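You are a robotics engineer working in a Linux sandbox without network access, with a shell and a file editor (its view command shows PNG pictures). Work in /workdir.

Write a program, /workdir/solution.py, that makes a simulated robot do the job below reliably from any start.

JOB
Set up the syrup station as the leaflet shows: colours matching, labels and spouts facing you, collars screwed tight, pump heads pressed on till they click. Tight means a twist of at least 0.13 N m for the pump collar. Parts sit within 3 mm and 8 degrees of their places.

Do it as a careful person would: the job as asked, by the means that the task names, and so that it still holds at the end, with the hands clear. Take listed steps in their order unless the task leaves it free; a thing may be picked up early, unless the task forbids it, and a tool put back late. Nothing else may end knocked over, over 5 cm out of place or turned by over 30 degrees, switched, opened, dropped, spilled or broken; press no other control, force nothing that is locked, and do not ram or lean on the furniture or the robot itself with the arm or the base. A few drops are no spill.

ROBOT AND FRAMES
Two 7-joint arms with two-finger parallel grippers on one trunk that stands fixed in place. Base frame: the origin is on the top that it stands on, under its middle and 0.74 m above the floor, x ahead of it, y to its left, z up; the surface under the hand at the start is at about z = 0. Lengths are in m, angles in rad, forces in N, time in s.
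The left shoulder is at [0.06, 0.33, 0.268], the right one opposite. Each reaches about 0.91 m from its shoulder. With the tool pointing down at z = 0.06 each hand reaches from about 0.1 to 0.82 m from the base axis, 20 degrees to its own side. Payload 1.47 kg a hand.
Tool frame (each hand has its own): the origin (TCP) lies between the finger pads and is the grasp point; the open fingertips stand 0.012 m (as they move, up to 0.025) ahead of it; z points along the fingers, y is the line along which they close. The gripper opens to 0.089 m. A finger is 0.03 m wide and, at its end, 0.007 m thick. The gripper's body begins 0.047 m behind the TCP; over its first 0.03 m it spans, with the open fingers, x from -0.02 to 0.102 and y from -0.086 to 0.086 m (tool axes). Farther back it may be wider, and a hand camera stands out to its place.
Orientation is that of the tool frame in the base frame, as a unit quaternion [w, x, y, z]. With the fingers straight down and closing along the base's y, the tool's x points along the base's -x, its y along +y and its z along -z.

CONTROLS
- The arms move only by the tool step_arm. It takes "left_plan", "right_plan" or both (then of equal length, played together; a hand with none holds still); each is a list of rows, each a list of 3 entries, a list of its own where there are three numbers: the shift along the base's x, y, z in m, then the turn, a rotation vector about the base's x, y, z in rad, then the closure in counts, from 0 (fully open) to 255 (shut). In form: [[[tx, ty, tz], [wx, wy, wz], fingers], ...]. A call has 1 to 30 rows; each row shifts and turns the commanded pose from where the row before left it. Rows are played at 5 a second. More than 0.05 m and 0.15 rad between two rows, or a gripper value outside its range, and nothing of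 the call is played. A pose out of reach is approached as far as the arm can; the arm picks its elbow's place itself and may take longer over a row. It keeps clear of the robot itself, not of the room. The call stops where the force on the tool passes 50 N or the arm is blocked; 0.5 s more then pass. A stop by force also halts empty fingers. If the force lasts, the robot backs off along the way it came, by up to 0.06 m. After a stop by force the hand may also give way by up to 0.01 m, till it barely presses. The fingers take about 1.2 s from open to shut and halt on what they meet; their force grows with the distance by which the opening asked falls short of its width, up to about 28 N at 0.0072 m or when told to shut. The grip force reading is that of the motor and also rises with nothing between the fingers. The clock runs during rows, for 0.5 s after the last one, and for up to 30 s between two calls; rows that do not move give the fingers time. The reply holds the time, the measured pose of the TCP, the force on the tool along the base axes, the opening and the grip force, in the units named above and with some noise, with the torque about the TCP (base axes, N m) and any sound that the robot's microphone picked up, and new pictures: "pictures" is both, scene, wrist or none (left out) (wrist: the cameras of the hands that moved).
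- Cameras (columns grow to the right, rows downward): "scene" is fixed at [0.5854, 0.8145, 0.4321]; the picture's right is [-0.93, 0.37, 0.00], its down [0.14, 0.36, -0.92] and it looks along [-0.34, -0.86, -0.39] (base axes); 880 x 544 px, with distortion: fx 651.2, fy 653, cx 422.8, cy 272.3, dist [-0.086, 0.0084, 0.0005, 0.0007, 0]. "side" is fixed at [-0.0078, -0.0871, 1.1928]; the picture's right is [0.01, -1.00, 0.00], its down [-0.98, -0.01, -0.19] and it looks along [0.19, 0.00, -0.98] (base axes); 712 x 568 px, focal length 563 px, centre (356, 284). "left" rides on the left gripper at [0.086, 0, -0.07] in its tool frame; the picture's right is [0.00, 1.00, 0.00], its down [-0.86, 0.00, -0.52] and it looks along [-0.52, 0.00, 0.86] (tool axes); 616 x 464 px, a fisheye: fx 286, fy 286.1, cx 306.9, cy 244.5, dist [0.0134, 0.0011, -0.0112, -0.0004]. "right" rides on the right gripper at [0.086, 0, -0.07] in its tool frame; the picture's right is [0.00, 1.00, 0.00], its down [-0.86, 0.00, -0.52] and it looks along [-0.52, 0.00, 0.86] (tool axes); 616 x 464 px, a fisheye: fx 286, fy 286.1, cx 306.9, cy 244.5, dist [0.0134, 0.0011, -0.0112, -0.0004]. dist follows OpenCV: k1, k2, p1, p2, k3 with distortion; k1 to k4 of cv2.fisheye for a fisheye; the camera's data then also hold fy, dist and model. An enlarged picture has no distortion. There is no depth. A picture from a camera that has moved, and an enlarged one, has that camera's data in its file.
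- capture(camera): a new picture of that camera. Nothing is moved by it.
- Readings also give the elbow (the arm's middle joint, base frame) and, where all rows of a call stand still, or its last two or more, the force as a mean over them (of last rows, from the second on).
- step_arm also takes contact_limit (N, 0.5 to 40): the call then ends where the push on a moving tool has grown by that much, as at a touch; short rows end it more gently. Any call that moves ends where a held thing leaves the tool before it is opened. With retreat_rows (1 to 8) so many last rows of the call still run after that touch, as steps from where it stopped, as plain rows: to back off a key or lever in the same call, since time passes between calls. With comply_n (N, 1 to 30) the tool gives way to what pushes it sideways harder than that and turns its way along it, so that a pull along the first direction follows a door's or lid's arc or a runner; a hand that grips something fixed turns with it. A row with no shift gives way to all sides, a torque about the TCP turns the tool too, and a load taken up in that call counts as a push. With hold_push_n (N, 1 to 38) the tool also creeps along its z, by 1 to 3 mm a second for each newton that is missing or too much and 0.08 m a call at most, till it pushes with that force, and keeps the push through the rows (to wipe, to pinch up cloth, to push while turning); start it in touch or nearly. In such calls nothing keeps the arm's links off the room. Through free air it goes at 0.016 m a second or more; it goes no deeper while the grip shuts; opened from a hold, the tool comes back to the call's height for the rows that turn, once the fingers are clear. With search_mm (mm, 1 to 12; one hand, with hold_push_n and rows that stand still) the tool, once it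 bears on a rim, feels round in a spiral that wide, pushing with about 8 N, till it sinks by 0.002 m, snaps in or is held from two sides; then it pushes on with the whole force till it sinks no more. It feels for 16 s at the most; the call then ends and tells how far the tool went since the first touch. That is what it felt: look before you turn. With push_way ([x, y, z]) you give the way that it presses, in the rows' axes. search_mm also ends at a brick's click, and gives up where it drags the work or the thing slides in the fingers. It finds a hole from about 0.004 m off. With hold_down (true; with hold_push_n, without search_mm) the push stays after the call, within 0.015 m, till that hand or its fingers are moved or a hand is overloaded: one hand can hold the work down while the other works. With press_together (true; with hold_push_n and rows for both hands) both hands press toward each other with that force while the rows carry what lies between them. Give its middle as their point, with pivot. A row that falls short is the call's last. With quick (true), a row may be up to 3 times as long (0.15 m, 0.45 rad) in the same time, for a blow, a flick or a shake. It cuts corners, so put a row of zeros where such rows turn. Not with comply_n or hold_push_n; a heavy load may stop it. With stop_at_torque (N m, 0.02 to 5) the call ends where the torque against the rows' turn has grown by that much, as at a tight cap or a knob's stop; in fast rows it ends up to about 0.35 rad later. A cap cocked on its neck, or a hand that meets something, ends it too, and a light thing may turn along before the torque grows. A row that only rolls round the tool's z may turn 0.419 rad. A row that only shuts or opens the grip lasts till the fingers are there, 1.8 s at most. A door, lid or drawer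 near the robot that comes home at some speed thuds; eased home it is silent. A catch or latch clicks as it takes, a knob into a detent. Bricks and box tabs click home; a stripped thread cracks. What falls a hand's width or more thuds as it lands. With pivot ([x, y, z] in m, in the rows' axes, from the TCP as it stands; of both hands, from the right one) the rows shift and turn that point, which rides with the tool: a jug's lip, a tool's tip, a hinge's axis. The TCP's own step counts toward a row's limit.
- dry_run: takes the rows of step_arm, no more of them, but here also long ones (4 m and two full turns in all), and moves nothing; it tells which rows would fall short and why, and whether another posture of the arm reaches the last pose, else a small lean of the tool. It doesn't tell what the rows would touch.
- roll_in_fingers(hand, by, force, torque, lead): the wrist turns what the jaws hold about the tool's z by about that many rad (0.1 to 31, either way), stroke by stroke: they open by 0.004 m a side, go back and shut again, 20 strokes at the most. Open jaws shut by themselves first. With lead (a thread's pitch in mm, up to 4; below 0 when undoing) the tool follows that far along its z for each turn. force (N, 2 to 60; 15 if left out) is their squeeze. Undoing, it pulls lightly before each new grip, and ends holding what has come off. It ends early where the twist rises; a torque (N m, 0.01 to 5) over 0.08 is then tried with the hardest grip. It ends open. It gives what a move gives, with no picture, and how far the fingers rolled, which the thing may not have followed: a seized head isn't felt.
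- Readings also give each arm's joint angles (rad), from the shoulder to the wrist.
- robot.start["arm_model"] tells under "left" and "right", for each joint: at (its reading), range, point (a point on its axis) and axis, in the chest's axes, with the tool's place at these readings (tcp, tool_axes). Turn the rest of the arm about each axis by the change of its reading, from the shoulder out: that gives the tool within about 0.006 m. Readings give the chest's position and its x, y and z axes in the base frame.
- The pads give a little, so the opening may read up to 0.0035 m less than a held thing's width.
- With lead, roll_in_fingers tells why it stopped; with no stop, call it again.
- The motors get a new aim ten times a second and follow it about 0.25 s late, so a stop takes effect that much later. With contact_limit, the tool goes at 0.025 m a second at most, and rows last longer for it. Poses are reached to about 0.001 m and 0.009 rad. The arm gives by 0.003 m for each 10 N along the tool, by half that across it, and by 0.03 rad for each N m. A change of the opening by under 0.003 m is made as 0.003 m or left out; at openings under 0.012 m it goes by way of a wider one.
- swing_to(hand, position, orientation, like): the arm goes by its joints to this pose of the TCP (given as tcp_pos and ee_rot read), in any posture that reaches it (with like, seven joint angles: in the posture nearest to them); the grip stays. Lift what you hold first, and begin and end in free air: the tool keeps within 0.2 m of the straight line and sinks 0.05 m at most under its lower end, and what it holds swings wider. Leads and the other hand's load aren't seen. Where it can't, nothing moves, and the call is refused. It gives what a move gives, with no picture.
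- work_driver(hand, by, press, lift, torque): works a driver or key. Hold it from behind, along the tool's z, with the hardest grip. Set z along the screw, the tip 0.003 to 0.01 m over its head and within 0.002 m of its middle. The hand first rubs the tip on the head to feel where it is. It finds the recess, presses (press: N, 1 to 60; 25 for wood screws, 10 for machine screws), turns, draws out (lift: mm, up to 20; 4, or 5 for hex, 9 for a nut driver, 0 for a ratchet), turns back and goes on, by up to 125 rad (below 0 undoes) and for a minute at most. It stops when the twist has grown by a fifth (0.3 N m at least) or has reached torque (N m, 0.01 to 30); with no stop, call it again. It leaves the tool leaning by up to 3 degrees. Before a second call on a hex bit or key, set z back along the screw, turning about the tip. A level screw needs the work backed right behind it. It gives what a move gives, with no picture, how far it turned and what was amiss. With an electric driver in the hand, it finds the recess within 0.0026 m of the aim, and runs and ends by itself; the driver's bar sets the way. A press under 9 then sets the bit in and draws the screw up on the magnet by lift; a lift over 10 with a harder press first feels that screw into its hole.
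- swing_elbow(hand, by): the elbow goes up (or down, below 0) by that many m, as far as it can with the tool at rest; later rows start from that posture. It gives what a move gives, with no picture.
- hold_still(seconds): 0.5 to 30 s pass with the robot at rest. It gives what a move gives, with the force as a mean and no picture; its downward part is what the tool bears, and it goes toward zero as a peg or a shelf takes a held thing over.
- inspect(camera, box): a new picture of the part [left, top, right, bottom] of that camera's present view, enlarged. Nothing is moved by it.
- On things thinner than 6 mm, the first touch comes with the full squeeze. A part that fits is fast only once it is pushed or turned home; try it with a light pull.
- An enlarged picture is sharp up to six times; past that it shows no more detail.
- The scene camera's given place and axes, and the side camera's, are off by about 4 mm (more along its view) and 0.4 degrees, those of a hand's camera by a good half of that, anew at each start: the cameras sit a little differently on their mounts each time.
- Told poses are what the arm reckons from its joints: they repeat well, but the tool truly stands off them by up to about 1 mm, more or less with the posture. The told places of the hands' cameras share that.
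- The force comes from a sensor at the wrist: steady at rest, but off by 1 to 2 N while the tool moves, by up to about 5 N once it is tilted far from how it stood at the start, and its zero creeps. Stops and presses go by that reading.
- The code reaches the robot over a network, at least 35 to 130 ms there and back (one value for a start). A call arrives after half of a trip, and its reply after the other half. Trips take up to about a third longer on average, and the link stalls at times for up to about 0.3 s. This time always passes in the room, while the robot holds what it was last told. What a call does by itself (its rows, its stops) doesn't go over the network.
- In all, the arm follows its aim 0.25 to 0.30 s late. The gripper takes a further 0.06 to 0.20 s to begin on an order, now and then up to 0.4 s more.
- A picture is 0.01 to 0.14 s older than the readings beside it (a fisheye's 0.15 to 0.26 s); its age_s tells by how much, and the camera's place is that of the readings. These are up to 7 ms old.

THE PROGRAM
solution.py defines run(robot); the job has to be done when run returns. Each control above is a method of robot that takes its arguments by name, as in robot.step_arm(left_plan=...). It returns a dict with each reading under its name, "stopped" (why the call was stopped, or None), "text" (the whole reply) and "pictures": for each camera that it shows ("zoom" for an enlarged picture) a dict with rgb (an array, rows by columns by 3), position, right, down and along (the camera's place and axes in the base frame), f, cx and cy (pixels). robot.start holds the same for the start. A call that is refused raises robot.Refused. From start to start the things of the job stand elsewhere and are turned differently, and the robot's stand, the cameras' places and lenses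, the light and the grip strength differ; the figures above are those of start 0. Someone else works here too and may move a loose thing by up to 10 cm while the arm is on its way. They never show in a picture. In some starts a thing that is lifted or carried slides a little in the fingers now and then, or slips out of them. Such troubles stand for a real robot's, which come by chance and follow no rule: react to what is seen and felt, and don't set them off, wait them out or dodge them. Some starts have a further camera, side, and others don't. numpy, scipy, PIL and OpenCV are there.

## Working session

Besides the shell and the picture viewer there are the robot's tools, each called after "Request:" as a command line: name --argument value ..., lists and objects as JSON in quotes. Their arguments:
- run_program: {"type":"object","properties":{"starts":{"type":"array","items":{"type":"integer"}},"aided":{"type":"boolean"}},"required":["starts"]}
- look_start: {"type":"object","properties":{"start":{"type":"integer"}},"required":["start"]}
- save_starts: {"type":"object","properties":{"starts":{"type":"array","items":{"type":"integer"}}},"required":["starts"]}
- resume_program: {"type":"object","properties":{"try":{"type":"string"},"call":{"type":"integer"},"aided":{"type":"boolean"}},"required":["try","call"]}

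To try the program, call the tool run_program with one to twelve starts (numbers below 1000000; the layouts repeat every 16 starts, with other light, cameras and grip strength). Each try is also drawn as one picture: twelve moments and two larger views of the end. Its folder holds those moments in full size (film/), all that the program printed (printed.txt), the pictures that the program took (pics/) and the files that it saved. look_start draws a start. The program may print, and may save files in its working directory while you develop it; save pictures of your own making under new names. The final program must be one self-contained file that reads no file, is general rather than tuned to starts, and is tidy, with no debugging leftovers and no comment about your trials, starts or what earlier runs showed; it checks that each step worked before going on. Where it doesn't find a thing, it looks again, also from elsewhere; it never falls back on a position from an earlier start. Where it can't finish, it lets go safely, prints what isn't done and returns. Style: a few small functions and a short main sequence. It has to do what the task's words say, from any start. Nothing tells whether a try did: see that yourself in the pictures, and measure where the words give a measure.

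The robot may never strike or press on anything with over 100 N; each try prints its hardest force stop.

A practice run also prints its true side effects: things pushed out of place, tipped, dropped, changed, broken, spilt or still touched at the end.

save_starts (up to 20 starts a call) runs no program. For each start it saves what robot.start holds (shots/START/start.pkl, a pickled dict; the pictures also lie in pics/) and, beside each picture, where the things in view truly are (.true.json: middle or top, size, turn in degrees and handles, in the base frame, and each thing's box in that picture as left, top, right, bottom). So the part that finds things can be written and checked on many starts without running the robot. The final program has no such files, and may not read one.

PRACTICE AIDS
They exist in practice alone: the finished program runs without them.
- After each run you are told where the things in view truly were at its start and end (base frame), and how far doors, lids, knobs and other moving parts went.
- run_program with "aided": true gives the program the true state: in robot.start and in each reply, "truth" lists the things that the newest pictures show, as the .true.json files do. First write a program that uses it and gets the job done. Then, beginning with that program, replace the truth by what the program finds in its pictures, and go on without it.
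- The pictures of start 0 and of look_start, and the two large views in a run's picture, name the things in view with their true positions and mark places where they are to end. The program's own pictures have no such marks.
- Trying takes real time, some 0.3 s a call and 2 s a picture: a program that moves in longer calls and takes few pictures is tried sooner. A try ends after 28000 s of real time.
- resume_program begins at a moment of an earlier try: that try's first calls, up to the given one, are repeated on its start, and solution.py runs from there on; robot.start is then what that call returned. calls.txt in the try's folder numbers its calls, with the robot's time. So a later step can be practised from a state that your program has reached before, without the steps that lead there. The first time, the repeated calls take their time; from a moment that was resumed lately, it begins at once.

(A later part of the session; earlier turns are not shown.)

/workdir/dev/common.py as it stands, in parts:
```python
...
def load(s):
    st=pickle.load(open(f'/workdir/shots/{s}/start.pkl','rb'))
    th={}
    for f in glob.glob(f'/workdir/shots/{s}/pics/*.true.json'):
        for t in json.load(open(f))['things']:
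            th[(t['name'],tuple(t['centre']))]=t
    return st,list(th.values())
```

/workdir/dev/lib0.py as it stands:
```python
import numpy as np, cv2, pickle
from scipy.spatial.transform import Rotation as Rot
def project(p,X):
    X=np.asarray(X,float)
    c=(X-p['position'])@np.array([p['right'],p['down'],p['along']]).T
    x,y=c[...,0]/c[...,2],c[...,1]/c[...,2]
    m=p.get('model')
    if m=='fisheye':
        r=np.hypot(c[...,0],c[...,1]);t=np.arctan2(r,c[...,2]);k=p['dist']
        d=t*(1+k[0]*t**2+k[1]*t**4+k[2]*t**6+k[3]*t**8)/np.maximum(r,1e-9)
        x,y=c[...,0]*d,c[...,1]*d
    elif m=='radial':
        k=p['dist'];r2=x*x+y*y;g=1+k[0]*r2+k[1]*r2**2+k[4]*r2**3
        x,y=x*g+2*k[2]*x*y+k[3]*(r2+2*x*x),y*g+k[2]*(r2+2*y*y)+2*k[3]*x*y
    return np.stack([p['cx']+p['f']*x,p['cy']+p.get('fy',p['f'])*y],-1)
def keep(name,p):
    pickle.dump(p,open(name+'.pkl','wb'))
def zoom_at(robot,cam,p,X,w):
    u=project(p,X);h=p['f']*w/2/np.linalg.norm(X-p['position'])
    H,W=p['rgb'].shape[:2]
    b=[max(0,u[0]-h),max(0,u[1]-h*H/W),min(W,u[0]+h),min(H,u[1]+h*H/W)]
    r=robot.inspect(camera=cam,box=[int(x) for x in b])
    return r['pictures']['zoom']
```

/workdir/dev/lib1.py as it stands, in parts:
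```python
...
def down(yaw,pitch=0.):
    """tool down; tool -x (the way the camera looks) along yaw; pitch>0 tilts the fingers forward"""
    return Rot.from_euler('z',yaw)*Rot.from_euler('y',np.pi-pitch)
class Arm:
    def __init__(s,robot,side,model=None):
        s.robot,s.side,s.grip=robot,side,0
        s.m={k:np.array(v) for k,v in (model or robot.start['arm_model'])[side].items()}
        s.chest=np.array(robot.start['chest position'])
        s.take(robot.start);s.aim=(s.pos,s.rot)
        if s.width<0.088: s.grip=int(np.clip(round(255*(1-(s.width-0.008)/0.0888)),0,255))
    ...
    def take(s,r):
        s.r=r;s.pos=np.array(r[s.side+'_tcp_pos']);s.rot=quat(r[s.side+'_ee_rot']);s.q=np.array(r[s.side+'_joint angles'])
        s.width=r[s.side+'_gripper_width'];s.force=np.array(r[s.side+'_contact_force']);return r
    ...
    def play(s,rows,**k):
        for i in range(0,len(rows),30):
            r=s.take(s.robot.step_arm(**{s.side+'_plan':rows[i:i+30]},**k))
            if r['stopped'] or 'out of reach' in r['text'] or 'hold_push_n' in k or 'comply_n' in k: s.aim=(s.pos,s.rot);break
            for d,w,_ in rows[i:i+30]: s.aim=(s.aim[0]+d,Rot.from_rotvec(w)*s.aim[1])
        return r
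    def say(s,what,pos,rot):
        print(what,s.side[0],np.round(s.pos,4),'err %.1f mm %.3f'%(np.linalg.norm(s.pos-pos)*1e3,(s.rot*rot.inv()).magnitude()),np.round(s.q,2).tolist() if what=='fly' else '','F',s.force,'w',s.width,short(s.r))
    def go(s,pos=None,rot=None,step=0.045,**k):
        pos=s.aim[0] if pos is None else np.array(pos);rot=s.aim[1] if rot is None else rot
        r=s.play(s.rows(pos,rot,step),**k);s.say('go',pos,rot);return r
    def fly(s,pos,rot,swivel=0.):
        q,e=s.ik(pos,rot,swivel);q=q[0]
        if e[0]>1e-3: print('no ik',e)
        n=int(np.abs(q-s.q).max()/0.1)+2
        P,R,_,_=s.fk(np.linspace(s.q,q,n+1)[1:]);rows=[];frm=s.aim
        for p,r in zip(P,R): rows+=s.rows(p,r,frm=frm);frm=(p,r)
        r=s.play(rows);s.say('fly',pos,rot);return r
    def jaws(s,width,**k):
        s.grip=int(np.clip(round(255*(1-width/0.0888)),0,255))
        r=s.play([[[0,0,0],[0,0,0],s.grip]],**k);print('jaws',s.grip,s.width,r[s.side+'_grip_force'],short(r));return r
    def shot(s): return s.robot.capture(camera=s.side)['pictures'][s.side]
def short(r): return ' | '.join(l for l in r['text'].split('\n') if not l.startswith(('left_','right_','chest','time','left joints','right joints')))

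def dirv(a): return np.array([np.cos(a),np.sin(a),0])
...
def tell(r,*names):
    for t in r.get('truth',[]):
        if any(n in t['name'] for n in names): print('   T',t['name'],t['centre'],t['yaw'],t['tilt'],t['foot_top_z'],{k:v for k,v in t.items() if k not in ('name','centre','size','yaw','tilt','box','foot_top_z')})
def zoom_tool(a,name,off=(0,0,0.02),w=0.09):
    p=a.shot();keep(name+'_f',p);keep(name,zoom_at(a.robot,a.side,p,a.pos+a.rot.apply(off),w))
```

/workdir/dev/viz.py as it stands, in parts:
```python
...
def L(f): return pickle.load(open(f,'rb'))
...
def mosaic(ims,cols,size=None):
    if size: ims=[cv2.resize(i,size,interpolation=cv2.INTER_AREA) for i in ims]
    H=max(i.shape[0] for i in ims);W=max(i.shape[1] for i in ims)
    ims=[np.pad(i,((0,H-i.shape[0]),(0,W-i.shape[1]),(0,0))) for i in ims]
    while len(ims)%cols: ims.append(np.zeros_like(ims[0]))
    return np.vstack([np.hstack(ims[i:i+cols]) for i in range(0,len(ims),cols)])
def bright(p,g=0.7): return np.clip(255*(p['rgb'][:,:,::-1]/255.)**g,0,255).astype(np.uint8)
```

```bash
cd /workdir
cd dev; python3 -c "
from viz import *
D='../runs/008_start14/'
cv2.imwrite('t.png',mosaic([bright(L(D+n+'.pkl')) for n in 'pan0 pan2 pan2_f grate0 grate1 mint'.split()],3,(560,560)))"
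```

```text
(no output)
```

View /workdir/dev/t.png

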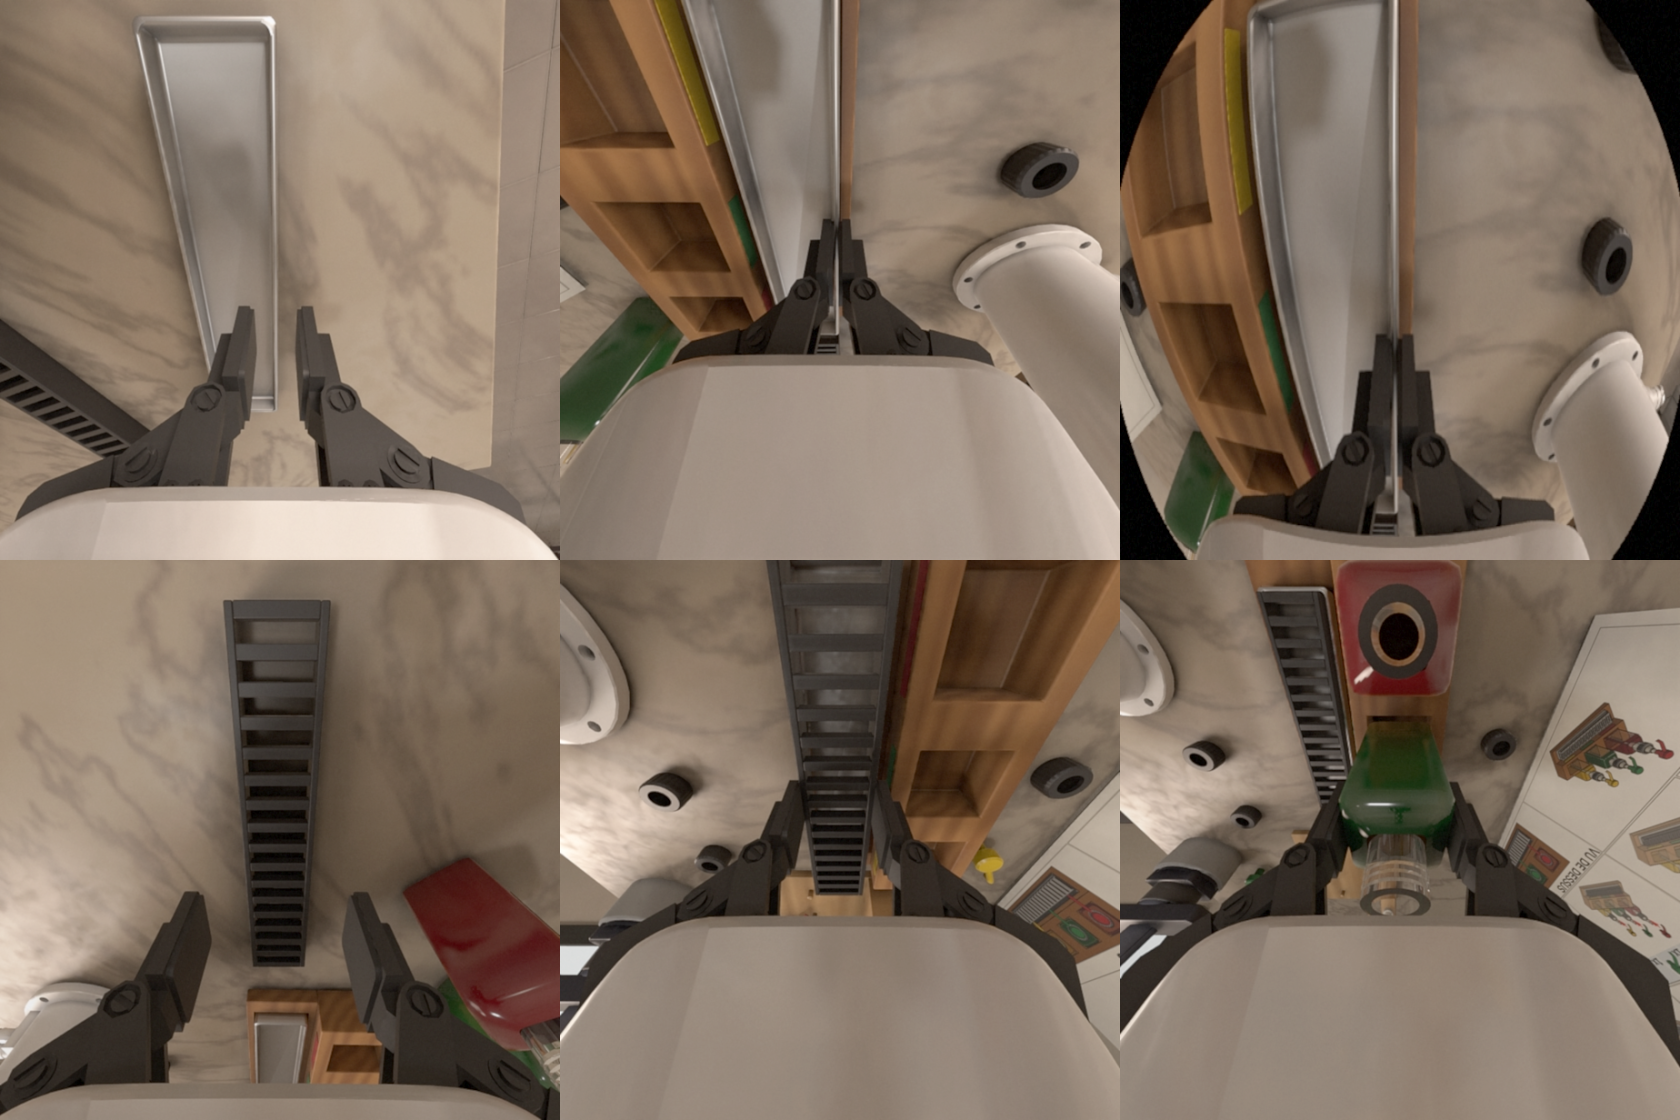

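```bash
cd /workdir; python3 - <<'E'
import pickle
m=pickle.load(open('shots/14/start.pkl','rb'))['arm_model']
open('dev/model14.py','w').write('MODEL='+repr(m)+'\n')
s=open('dev/lib1.py').read()
s=s.replace("'left joints','right joints'","'left joints','right joints','stops so far'").replace("if not l.startswith((","if l and not l.startswith((")
s=s.replace("def short(r): return ' | '.join(l for","def short(r): return ' | '.join(l.replace('the force on the tool changed by as much as was asked; the commanded pose now lies on the row\\'s line, as far along as the tool got','TOUCH') for")
open('dev/lib1.py','w').write(s)
E
tail -2 runs/008_start14/calls.txt; cat dev/lib0.py dev/lib1.py dev/model14.py > solution.py; cat >> solution.py <<'E'
def run(robot):
    B=Arm(robot,'right',MODEL)
    rack=np.array([0.312,0.25,0])
    look=lambda *n: tell(robot.capture(camera='scene'),*n)
    for y,v in ((0.035,0.088),(-0.04,0)):
        c=np.array([0.323,y,0]);g=rack+[0.0355,v,0]
        B.fly(c+0.26*Z,down(np.pi));B.jaws(0.04);B.go(c+0.15*Z);B.go(c+0.1305*Z,contact_limit=5);B.jaws(0);B.go(c+0.28*Z)
        if v: zoom_tool(B,'pump1',(0,0,.05),.14);keep('pump_side',zoom_at(robot,'scene',robot.capture(camera='scene')['pictures']['scene'],B.pos-0.05*Z,0.25))
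        B.fly(g+0.28*Z,down(np.pi));B.go(g+0.26*Z)
        if v: zoom_tool(B,'pump2',(0,0,.09),.1)
        B.go(g+0.21*Z,contact_limit=3);B.go(g+0.158*Z,step=0.002,contact_limit=3);B.jaws(0.04);B.go(g+0.26*Z);look('syrup pump')
    c=np.array([0.463,0.233,0]);g=rack+[0.0355,0.088,0]
    B.fly(c+0.26*Z,down(np.pi/2));B.jaws(0.055);B.go(c+0.05*Z);B.go(c+0.028*Z,contact_limit=5);B.jaws(0.02);B.go(c+0.24*Z);zoom_tool(B,'collar1',w=.07)
    B.fly(g+0.24*Z,down(np.pi));B.go(g+0.205*Z);zoom_tool(B,'collar2',(0,0,.03),w=.08);B.go(g+0.175*Z,contact_limit=3);B.go(g+0.145*Z,step=0.001,contact_limit=3);look('collar');zoom_tool(B,'collar3',(0,0,.03),w=.08)
E
```

```text
103 171.9 s step_arm
104 175.7 s step_arm
```

Request:
resume_program --try "008_start14" --call 104 --aided true

```text
start 14: the program ran to its end; ended at 254 s after 50 calls; force stops 1, the hardest at 63 N; side effects: syrup collar0 is still touched; picture: runs/009_start14/film.png
truly, at the start (base frame, m): drip pan middle [0.068, 0.554, 0.008], turned -113.0 degrees; drip grate middle [0.26, 0.564, 0.01], turned -88.0 degrees; small grenadine bottle middle [0.393, 0.516, 0.061], turned 130.0 degrees; syrup pump middle [0.323, 0.035, 0.076], turned -90.0 degrees; small mint bottle middle [0.455, 0.407, 0.061], turned 165.0 degrees; syrup pump middle [0.323, -0.04, 0.076], turned -90.0 degrees; small lemon bottle middle [0.527, 0.63, 0.061], turned 99.0 degrees; syrup pump middle [0.323, -0.115, 0.076], turned -90.0 degrees; pump collar middle [0.463, 0.233, 0.009], turned 97.0 degrees; pump head middle [0.198, -0.041, 0.024], turned 142.0 degrees; pump collar middle [0.108, 0.216, 0.009], turned 105.0 degrees; pump head middle [0.082, -0.072, 0.014], turned 36.0 degrees; pump collar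 middle [0.114, 0.108, 0.009], turned -128.0 degrees; pump head middle [0.442, 0.108, 0.014], turned 27.0 degrees; leaflet middle [0.611, 0.146, 0.133], turned -90.0 degrees; pump stand middle [0.258, -0.04, 0.05], turned -90.0 degrees
truly, at the end (base frame, m): drip pan middle [0.268, 0.25, 0.018], turned -90.0 degrees; drip grate middle [0.268, 0.25, 0.024], turned -90.0 degrees; small grenadine bottle middle [0.348, 0.338, 0.071], turned -90.0 degrees; syrup pump middle [0.335, 0.302, 0.102], turned -95.0 degrees; small mint bottle middle [0.347, 0.251, 0.071], turned -90.0 degrees; syrup pump middle [0.348, 0.25, 0.108], turned -90.0 degrees; small lemon bottle middle [0.348, 0.161, 0.071], turned -90.0 degrees; syrup pump middle [0.323, -0.115, 0.076], turned -90.0 degrees; pump collar middle [0.343, 0.321, 0.162], turned -173.0 degrees; pump head middle [0.198, -0.041, 0.024], turned 142.0 degrees; pump collar middle [0.108, 0.216, 0.009], turned 105.0 degrees; pump head middle [0.082, -0.072, 0.014], turned 36.0 degrees; pump collar middle [0.114, 0.108, 0.009], turned -128.0 degrees; pump head middle [0.442, 0.108, 0.014], turned 27.0 degrees; syrup rack middle [0.312, 0.25, 0.021], turned -90.0 degrees; leaflet middle [0.611, 0.146, 0.133], turned -90.0 degrees

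   T syrup pump [0.336, 0.302, 0.103] -95.0 20 [0.038, 0.167] {}
   T syrup pump [0.323, -0.04, 0.076] -90.0 0 [0.012, 0.139] {}
   T syrup pump [0.323, -0.115, 0.076] -90.0 0 [0.012, 0.139] {}
fly r [ 0.3231 -0.0399  0.2605] err 0.5 mm 0.006 [0.87, -0.28, -0.03, 2.24, -0.01, 1.18, 0.84] F [ 0.   0.3 -0.1] w 0.0396 
jaws 140 0.0396 0.0 
go r [ 0.3232 -0.04    0.1499] err 0.2 mm 0.007  F [-0.4  0.1 -0.2] w 0.0396 
go r [ 0.3228 -0.0403  0.1307] err 0.4 mm 0.007  F [ 0.   0.1 -0.5] w 0.0396 
jaws 255 0.018 28.3 
go r [ 0.3224 -0.0403  0.28  ] err 0.7 mm 0.007  F [ 0.   0.  -0.4] w 0.018 
fly r [0.3471 0.2501 0.2813] err 1.4 mm 0.009 [1.07, 0.68, 0.08, 0.92, -0.06, 1.53, 1.13] F [0.5 0.  0.1] w 0.018 
go r [0.3473 0.2498 0.26  ] err 0.3 mm 0.007  F [ 0.1  0.2 -0.6] w 0.018 
go r [0.3472 0.2498 0.2105] err 0.6 mm 0.007  F [ 0.1  0.  -0.3] w 0.018 
go r [0.3475 0.2501 0.1628] err 4.8 mm 0.007  F [-0.1  0.1  0.3] w 0.018 stopped in row 26 (right hand): TOUCH
jaws 140 0.0396 0.0 
go r [0.3471 0.2499 0.2598] err 0.5 mm 0.000  F [ 0.   0.2 -0.4] w 0.0396 
   T syrup pump [0.336, 0.302, 0.103] -95.0 20 [0.038, 0.167] {}
   T syrup pump [0.348, 0.25, 0.108] -90.0 0 [0.044, 0.171] {}
   T syrup pump [0.323, -0.115, 0.076] -90.0 0 [0.012, 0.139] {}
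no ik [0.01528975]
fly r [0.4561 0.2244 0.2559] err 11.8 mm 0.010 [0.99, 0.96, -0.14, 0.53, 0.12, 1.65, 2.49] F [-0.2  0.1  0. ] w 0.0396 
jaws 97 0.0547 0.0 
go r [0.463  0.2342 0.0531] err 3.3 mm 0.008  F [0.5 0.5 1. ] w 0.0547 
go r [0.4619 0.2331 0.0279] err 1.1 mm 0.005  F [-0.2 -0.2  0.1] w 0.0547 
jaws 198 0.0355 28.0 
go r [0.461 0.231 0.24 ] err 2.8 mm 0.011  F [-0.1  0.6 -0.1] w 0.0355 
no ik [0.04078183]
fly r [0.3336 0.3074 0.229 ] err 35.4 mm 0.018 [1.13, 1.02, 0.14, 0.5, -0.11, 1.62, 1.2] F [ 0.3  0.  -0.1] w 0.0355 
go r [0.3338 0.3086 0.2268] err 39.1 mm 0.011  F [ 0.2  0.3 -0.2] w 0.0355 right hand out of reach, approached as far as the arm can: row 1 (row 1: the arm is stretched; short by 0.039 m and 0.0 rad)
go r [0.3355 0.3118 0.2173] err 51.2 mm 0.004  F [ 0.   0.2 -0.1] w 0.0355 right hand out of reach, approached as far as the arm can: row 1 (row 1: the arm is stretched; short by 0.021 m and 0.0 rad)
go r [0.3421 0.321  0.1816] err 40.7 mm 0.003  F [-0.1  0.   0.1] w 0.0355 stopped in row 13 (right hand): TOUCH
   T pump collar [0.343, 0.321, 0.162] -173.0 1 [0.153, 0.171] {}
   T pump collar [0.108, 0.216, 0.009] 105.0 0 [0.0, 0.017] {}
   T pump collar [0.114, 0.108, 0.009] -128.0 0 [0.0, 0.017] {}
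```

```bash
cd /workdir
cat dev/lib0.py dev/lib1.py dev/model14.py > solution.py; cat >> solution.py <<'E'
def run(robot):
    B=Arm(robot,'right',MODEL)
    rack=np.array([0.312,0.25,0])
    look=lambda *n: tell(robot.capture(camera='scene'),*n)
    c=np.array([0.323,-0.04,0]);g=rack+[0.0355,0,0]
    B.fly(c+0.26*Z,down(np.pi));B.jaws(0.04);B.go(c+0.1305*Z);B.jaws(0);B.go(c+0.27*Z)
    B.fly(g+0.27*Z,down(np.pi));B.go(g+0.17*Z);B.go(g+0.158*Z,step=0.001,contact_limit=3);B.jaws(0.04);B.go(g+0.24*Z)
    c=np.array([0.114,0.108,0])
    B.fly(c+0.24*Z,down(np.pi));B.jaws(0.055);B.go(c+0.028*Z);B.jaws(0.02);B.go(c+0.24*Z);zoom_tool(B,'collar1',w=.07)
    B.fly(g+0.24*Z,down(np.pi));B.go(g+0.205*Z);zoom_tool(B,'collar2',(0,0,.03),w=.08);B.go(g+0.17*Z,contact_limit=3);B.go(g+0.145*Z,step=0.001,contact_limit=3);look('collar');zoom_tool(B,'collar3',(0,0,.03),w=.08)
    for k in range(2):
        t=B.r['time'];r=B.take(robot.roll_in_fingers(hand='right',by=20,force=15,torque=0.2,lead=3));B.aim=(B.pos,B.rot);B.say('fly',B.pos,B.rot);print(r['time']-t,{k:v for k,v in r.items() if k not in('text','truth') and not k.startswith(('left_','right_','chest'))});look('collar','bottle')
    zoom_tool(B,'collar4',(0,0,.03),w=.08)
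    B.jaws(0.055);B.go(g+0.24*Z,B.rot)
    c=np.array([0.442,0.108,0]);a=np.radians(27-90);c=c-0.0225*dirv(a)
    B.fly(c+0.24*Z,down(a+np.pi));B.jaws(0.05);B.go(c+0.038*Z);B.jaws(0.015);B.go(c+0.24*Z);zoom_tool(B,'head1',w=.09)
    B.fly(g+0.24*Z,down(0));B.go(g+0.215*Z);zoom_tool(B,'head2',(0,0,.03),w=.08);look('head')
    B.go(g+0.19*Z,step=0.001,contact_limit=3);look('head')
    for k in range(6):
        B.go(B.aim[0]-0.003*Z,step=0.001);look('head','syrup pump')
        if 'click' in B.r['text'] or B.force[2]>35: break
    zoom_tool(B,'head3',(0,0,.03),w=.08)
    B.jaws(0.05);B.go(g+0.24*Z);look('head')
E
```

```text
(no output)
```

Request:
resume_program --try "008_start14" --call 104 --aided true

```text
start 14: the program ran to its end; ended at 330 s after 66 calls; force stops 0; side effects: none; picture: runs/010_start14/film.png
truly, at the start (base frame, m): drip pan middle [0.068, 0.554, 0.008], turned -113.0 degrees; drip grate middle [0.26, 0.564, 0.01], turned -88.0 degrees; small grenadine bottle middle [0.393, 0.516, 0.061], turned 130.0 degrees; syrup pump middle [0.323, 0.035, 0.076], turned -90.0 degrees; small mint bottle middle [0.455, 0.407, 0.061], turned 165.0 degrees; syrup pump middle [0.323, -0.04, 0.076], turned -90.0 degrees; small lemon bottle middle [0.527, 0.63, 0.061], turned 99.0 degrees; syrup pump middle [0.323, -0.115, 0.076], turned -90.0 degrees; pump collar middle [0.463, 0.233, 0.009], turned 97.0 degrees; pump head middle [0.198, -0.041, 0.024], turned 142.0 degrees; pump collar middle [0.108, 0.216, 0.009], turned 105.0 degrees; pump head middle [0.082, -0.072, 0.014], turned 36.0 degrees; pump collar middle [0.114, 0.108, 0.009], turned -128.0 degrees; pump head middle [0.442, 0.108, 0.014], turned 27.0 degrees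; leaflet middle [0.611, 0.146, 0.133], turned -90.0 degrees; pump stand middle [0.258, -0.04, 0.05], turned -90.0 degrees
truly, at the end (base frame, m): drip pan middle [0.268, 0.25, 0.018], turned -90.0 degrees; drip grate middle [0.268, 0.25, 0.024], turned -90.0 degrees; small grenadine bottle middle [0.348, 0.338, 0.071], turned -90.0 degrees; syrup pump middle [0.323, 0.035, 0.076], turned -90.0 degrees; small mint bottle middle [0.348, 0.25, 0.071], turned -89.0 degrees; syrup pump middle [0.348, 0.25, 0.107], turned -89.0 degrees; small lemon bottle middle [0.348, 0.161, 0.071], turned -90.0 degrees; syrup pump middle [0.323, -0.115, 0.076], turned -90.0 degrees; pump collar middle [0.463, 0.233, 0.009], turned 97.0 degrees; pump head middle [0.198, -0.041, 0.024], turned 142.0 degrees; pump collar middle [0.108, 0.216, 0.009], turned 105.0 degrees; pump head middle [0.082, -0.072, 0.014], turned 36.0 degrees; pump collar middle [0.348, 0.25, 0.129], turned -134.0 degrees; pump head middle [0.325, 0.251, 0.177], turned -92.0 degrees; syrup rack middle [0.312, 0.25, 0.021], turned -90.0 degrees; leaflet middle [0.611, 0.146, 0.133], turned -90.0 degrees
  7.8] w 0.0281 
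   T syrup pump [0.323, 0.035, 0.076] -90.0 0 [0.012, 0.139] {}
   T syrup pump [0.348, 0.25, 0.108] -89.0 0 [0.044, 0.171] {}
   T syrup pump [0.323, -0.115, 0.076] -90.0 0 [0.012, 0.139] {}
   T pump head [0.198, -0.041, 0.024] 142.0 0 [0.01, 0.037] {}
   T pump head [0.082, -0.072, 0.014] 36.0 0 [0.0, 0.027] {}
   T pump head [0.325, 0.251, 0.183] -92.0 1 [0.169, 0.198] {}
go r [0.3478 0.2508 0.2081] err 9.1 mm 0.007  F [-1.2 -3.  12.3] w 0.0281 
   T syrup pump [0.323, 0.035, 0.076] -90.0 0 [0.012, 0.139] {}
   T syrup pump [0.348, 0.25, 0.108] -89.0 0 [0.044, 0.171] {}
   T syrup pump [0.323, -0.115, 0.076] -90.0 0 [0.012, 0.139] {}
   T pump head [0.198, -0.041, 0.024] 142.0 0 [0.01, 0.037] {}
   T pump head [0.082, -0.072, 0.014] 36.0 0 [0.0, 0.027] {}
   T pump head [0.325, 0.252, 0.183] -92.0 1 [0.169, 0.198] {}
go r [0.3475 0.251  0.2083] err 12.3 mm 0.009  F [-1.3 -3.8 16.4] w 0.0281 
   T syrup pump [0.323, 0.035, 0.076] -90.0 0 [0.012, 0.139] {}
   T syrup pump [0.348, 0.25, 0.108] -89.0 1 [0.044, 0.171] {}
   T syrup pump [0.323, -0.115, 0.076] -90.0 0 [0.012, 0.139] {}
   T pump head [0.198, -0.041, 0.024] 142.0 0 [0.01, 0.037] {}
   T pump head [0.082, -0.072, 0.014] 36.0 0 [0.0, 0.027] {}
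   T pump head [0.325, 0.252, 0.183] -92.0 2 [0.169, 0.198] {}
go r [0.3479 0.2518 0.2085] err 15.6 mm 0.012  F [-1.7 -4.3 20.4] w 0.0281 
   T syrup pump [0.323, 0.035, 0.076] -90.0 0 [0.012, 0.139] {}
   T syrup pump [0.348, 0.251, 0.108] -89.0 1 [0.044, 0.172] {}
   T syrup pump [0.323, -0.115, 0.076] -90.0 0 [0.012, 0.139] {}
   T pump head [0.198, -0.041, 0.024] 142.0 0 [0.01, 0.037] {}
   T pump head [0.082, -0.072, 0.014] 36.0 0 [0.0, 0.027] {}
   T pump head [0.325, 0.253, 0.183] -92.0 1 [0.169, 0.198] {}
go r [0.3477 0.2507 0.202 ] err 12.0 mm 0.010  F [-1.3 -4.1 16.9] w 0.0281 
   T syrup pump [0.323, 0.035, 0.076] -90.0 0 [0.012, 0.139] {}
   T syrup pump [0.348, 0.251, 0.108] -89.0 1 [0.044, 0.171] {}
   T syrup pump [0.323, -0.115, 0.076] -90.0 0 [0.012, 0.139] {}
   T pump head [0.198, -0.041, 0.024] 142.0 0 [0.01, 0.037] {}
   T pump head [0.082, -0.072, 0.014] 36.0 0 [0.0, 0.027] {}
   T pump head [0.325, 0.252, 0.177] -92.0 1 [0.163, 0.192] {}
jaws 111 0.0504 0.1 
go r [0.347  0.2502 0.2384] err 1.7 mm 0.004  F [ 0.5  0.2 -0.6] w 0.0504 
   T pump head [0.198, -0.041, 0.024] 142.0 0 [0.01, 0.037] {}
   T pump head [0.082, -0.072, 0.014] 36.0 0 [0.0, 0.027] {}
   T pump head [0.325, 0.251, 0.177] -92.0 1 [0.163, 0.191] {}
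```

```bash
cd /workdir; grep -v -e '^jaws' -e 'T pump collar .0.[41]' -e '0.014\]' -e '0.024\]' -e 0.076 runs/010_start14/printed.txt | tail -n +13 | cut -c1-600
```

```text
go r [0.3474 0.2503 0.1703] err 0.4 mm 0.006  F [ 0.   0.2 -0.2] w 0.0355 
go r [0.3473 0.2506 0.1545] err 9.5 mm 0.007  F [ 0.   0.2 -0.2] w 0.0355 stopped in row 18 (right hand): TOUCH
   T pump collar [0.348, 0.251, 0.136] -129.0 0 [0.127, 0.144] {}
fly r [0.3469 0.2505 0.1485] err 0.0 mm 0.000 [0.9, 0.72, 0.32, 1.28, -0.23, 1.19, 0.5] F [ 0.   0.1 -0.6] w 0.0533 fingers rolled: 12.374 | strokes: 7 | stopped: the twist at the wrist rose to the torque asked for
61.79999999999998 {'stopped': 'the twist at the wrist rose to the torque asked for', 'time': 278.2, 'stops so far': '1, the hardest at 63 N', 'fingers rolled': 12.374, 'strokes': 7, 'pictures': {}}
   T small grenadine bottle [0.348, 0.338, 0.071] -90.0 0 [0.01, 0.132] {}
   T small mint bottle [0.348, 0.249, 0.071] -89.0 0 [0.01, 0.132] {}
   T small lemon bottle [0.348, 0.161, 0.071] -90.0 0 [0.01, 0.132] {}
   T pump collar [0.348, 0.249, 0.129] -137.0 0 [0.121, 0.138] {}
fly r [0.3467 0.2504 0.1488] err 0.0 mm 0.000 [0.92, 0.71, 0.29, 1.28, -0.21, 1.18, 0.65] F [-0.1  0.2  0. ] w 0.054 fingers rolled: 0.035 | strokes: 2 | stopped: the twist at the wrist rose to the torque asked for
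13.199999999999989 {'stopped': 'the twist at the wrist rose to the torque asked for', 'time': 291.4, 'stops so far': '1, the hardest at 63 N', 'fingers rolled': 0.035, 'strokes': 2, 'pictures': {}}
   T small grenadine bottle [0.348, 0.338, 0.071] -90.0 0 [0.01, 0.132] {}
   T small mint bottle [0.347, 0.25, 0.071] -89.0 0 [0.01, 0.132] {}
   T small lemon bottle [0.348, 0.161, 0.071] -90.0 0 [0.01, 0.132] {}
   T pump collar [0.347, 0.25, 0.129] -134.0 0 [0.121, 0.138] {}
go r [0.348  0.2493 0.2397] err 0.9 mm 0.000  F [ 0.2  0.3 -0.3] w 0.054 
fly r [0.4314 0.1279 0.2393] err 0.8 mm 0.004 [0.89, 0.41, 0.0, 1.47, -0.0, 1.27, 1.99] F [-0.1  0.4  0. ] w 0.054 
go r [0.4328 0.128  0.0386] err 1.2 mm 0.005  F [ 0.2 -0.1 -0.2] w 0.0499 
go r [0.4321 0.1273 0.2401] err 0.8 mm 0.004  F [-0.1  0.2 -0.2] w 0.0281 
fly r [0.3478 0.2503 0.2399] err 0.4 mm 0.003 [0.73, 0.75, 0.68, 1.07, -0.44, 1.46, -1.82] F [-0.2  0.1 -0.5] w 0.0281 
go r [0.3473 0.2493 0.2148] err 0.8 mm 0.006  F [ 0.1  0.1 -0.3] w 0.0281 
   T pump head [0.325, 0.25, 0.19] -92.0 1 [0.175, 0.204] {}
go r [0.3477 0.2493 0.2081] err 18.1 mm 0.004  F [-0.3 -0.5 -0.4] w 0.0281 stopped in row 10 (right hand): TOUCH
   T pump head [0.325, 0.25, 0.183] -92.0 1 [0.169, 0.197] {}
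go r [0.3477 0.2495 0.2082] err 3.1 mm 0.002  F [-0.6 -1.5  4.2] w 0.0281 
   T syrup pump [0.348, 0.249, 0.107] -89.0 0 [0.044, 0.171] {}
   T pump head [0.325, 0.251, 0.183] -92.0 1 [0.169, 0.197] {}
go r [0.3478 0.2504 0.208 ] err 6.0 mm 0.004  F [-1.1 -2.6  7.8] w 0.0281 
   T syrup pump [0.348, 0.25, 0.108] -89.0 0 [0.044, 0.171] {}
   T pump head [0.325, 0.251, 0.183] -92.0 1 [0.169, 0.198] {}
go r [0.3478 0.2508 0.2081] err 9.1 mm 0.007  F [-1.2 -3.  12.3] w 0.0281 
   T syrup pump [0.348, 0.25, 0.108] -89.0 0 [0.044, 0.171] {}
   T pump head [0.325, 0.252, 0.183] -92.0 1 [0.169, 0.198] {}
go r [0.3475 0.251  0.2083] err 12.3 mm 0.009  F [-1.3 -3.8 16.4] w 0.0281 
   T syrup pump [0.348, 0.25, 0.108] -89.0 1 [0.044, 0.171] {}
   T pump head [0.325, 0.252, 0.183] -92.0 2 [0.169, 0.198] {}
go r [0.3479 0.2518 0.2085] err 15.6 mm 0.012  F [-1.7 -4.3 20.4] w 0.0281 
   T syrup pump [0.348, 0.251, 0.108] -89.0 1 [0.044, 0.172] {}
   T pump head [0.325, 0.253, 0.183] -92.0 1 [0.169, 0.198] {}
go r [0.3477 0.2507 0.202 ] err 12.0 mm 0.010  F [-1.3 -4.1 16.9] w 0.0281 
   T syrup pump [0.348, 0.251, 0.108] -89.0 1 [0.044, 0.171] {}
   T pump head [0.325, 0.252, 0.177] -92.0 1 [0.163, 0.192] {}
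go r [0.347  0.2502 0.2384] err 1.7 mm 0.004  F [ 0.5  0.2 -0.6] w 0.0504 
   T pump head [0.325, 0.251, 0.177] -92.0 1 [0.163, 0.191] {}
```

```bash
cd /workdir
tail -8 runs/010_start14/calls.txt | tr '\n' ';'; cat dev/lib0.py dev/lib1.py dev/model14.py > solution.py; cat >> solution.py <<'E'
def run(robot):
    B=Arm(robot,'right',MODEL)
    g=np.array([0.3475,0.25,0])
    def look(*n):
        r=robot.capture(camera='scene');r['truth']=[t for t in r['truth'] if t['centre'][2]>0.1];tell(r,*n)
    for f in (20,28,36):
        r=B.play([[[0,0,0],[0,0,0],B.grip]]*8,hold_push_n=f);B.say('go',B.pos,B.rot);look('head','syrup pump');print({k:v for k,v in r.items() if k not in('text','truth') and not k.startswith(('left_','right_','chest'))})
    B.go(B.pos+0.001*Z);B.jaws(0.05);look('head','syrup pump');B.go(g+0.24*Z);zoom_tool(B,'head4',(0,0,.06),w=.1)
    keep('done',zoom_at(robot,'scene',robot.capture(camera='scene')['pictures']['scene'],g+0.15*Z,0.2))
E
```

```text
163 325.7 s capture;164 327.1 s step_arm;165 327.1 s capture;166 327.2 s capture;167 327.3 s inspect;168 329.1 s step_arm;169 330.1 s step_arm;170 330.2 s capture;
```

Request:
resume_program --try "010_start14" --call 167 --aided true

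```text
start 14: the program ran to its end; ended at 338 s after 14 calls; force stops 0; side effects: none; picture: runs/011_start14/film.png
truly, at the start (base frame, m): drip pan middle [0.068, 0.554, 0.008], turned -113.0 degrees; drip grate middle [0.26, 0.564, 0.01], turned -88.0 degrees; small grenadine bottle middle [0.393, 0.516, 0.061], turned 130.0 degrees; syrup pump middle [0.323, 0.035, 0.076], turned -90.0 degrees; small mint bottle middle [0.455, 0.407, 0.061], turned 165.0 degrees; syrup pump middle [0.323, -0.04, 0.076], turned -90.0 degrees; small lemon bottle middle [0.527, 0.63, 0.061], turned 99.0 degrees; syrup pump middle [0.323, -0.115, 0.076], turned -90.0 degrees; pump collar middle [0.463, 0.233, 0.009], turned 97.0 degrees; pump head middle [0.198, -0.041, 0.024], turned 142.0 degrees; pump collar middle [0.108, 0.216, 0.009], turned 105.0 degrees; pump head middle [0.082, -0.072, 0.014], turned 36.0 degrees; pump collar middle [0.114, 0.108, 0.009], turned -128.0 degrees; pump head middle [0.442, 0.108, 0.014], turned 27.0 degrees; leaflet middle [0.611, 0.146, 0.133], turned -90.0 degrees; pump stand middle [0.258, -0.04, 0.05], turned -90.0 degrees
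truly, at the end (base frame, m): drip pan middle [0.268, 0.251, 0.018], turned -90.0 degrees; drip grate middle [0.268, 0.25, 0.024], turned -90.0 degrees; small grenadine bottle middle [0.348, 0.338, 0.071], turned -90.0 degrees; syrup pump middle [0.323, 0.035, 0.076], turned -90.0 degrees; small mint bottle middle [0.347, 0.251, 0.071], turned -90.0 degrees; syrup pump middle [0.348, 0.25, 0.107], turned -90.0 degrees; small lemon bottle middle [0.348, 0.161, 0.071], turned -90.0 degrees; syrup pump middle [0.323, -0.115, 0.076], turned -90.0 degrees; pump collar middle [0.463, 0.233, 0.009], turned 97.0 degrees; pump head middle [0.198, -0.041, 0.024], turned 142.0 degrees; pump collar middle [0.108, 0.216, 0.009], turned 105.0 degrees; pump head middle [0.082, -0.072, 0.014], turned 36.0 degrees; pump collar middle [0.347, 0.251, 0.129], turned -134.0 degrees; pump head middle [0.325, 0.252, 0.173], turned -94.0 degrees; syrup rack middle [0.312, 0.25, 0.021], turned -90.0 degrees; leaflet middle [0.611, 0.146, 0.133], turned -90.0 degrees
go r [0.3481 0.2512 0.2007] err 0.0 mm 0.000  F [-1.3 -3.7 17.6] w 0.0281 
   T syrup pump [0.348, 0.251, 0.108] -89.0 0 [0.044, 0.171] {}
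   T pump head [0.326, 0.252, 0.178] -92.0 1 [0.164, 0.191] {}
{'stopped': None, 'time': 329.5, "right joints allow a turn about the tool's z of": [5.236, -1.396], 'stops so far': '1, the hardest at 63 N', 'pictures': {}}
go r [0.3494 0.2518 0.1868] err 0.0 mm 0.000  F [-0.4 -4.3 20.4] w 0.0276 
   T syrup pump [0.348, 0.251, 0.108] -89.0 1 [0.044, 0.171] {}
   T pump head [0.326, 0.253, 0.178] -93.0 3 [0.163, 0.194] {}
{'stopped': None, 'time': 331.8, "right joints allow a turn about the tool's z of": [5.236, -1.396], 'stops so far': '1, the hardest at 63 N', 'pictures': {}}
go r [0.3494 0.2526 0.1627] err 0.0 mm 0.000  F [ -3.5 -10.1  34. ] w 0.0293 heard: snap
   T syrup pump [0.348, 0.251, 0.108] -90.0 1 [0.044, 0.171] {}
   T pump head [0.326, 0.254, 0.174] -93.0 1 [0.16, 0.187] {}
{'stopped': None, 'time': 334.0, "right joints allow a turn about the tool's z of": [5.236, -1.396], 'heard': 'snap', 'stops so far': '1, the hardest at 63 N', 'pictures': {}}
go r [0.3493 0.2526 0.1627] err 1.0 mm 0.003  F [-3.  -9.2 32.9] w 0.0293 
jaws 111 0.0504 0.0 
   T syrup pump [0.348, 0.25, 0.107] -90.0 0 [0.044, 0.171] {}
   T pump head [0.325, 0.252, 0.173] -94.0 1 [0.159, 0.187] {}
go r [0.3465 0.2465 0.214 ] err 26.3 mm 0.020  F [ 0.  -0.1 -0.5] w 0.0504
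```

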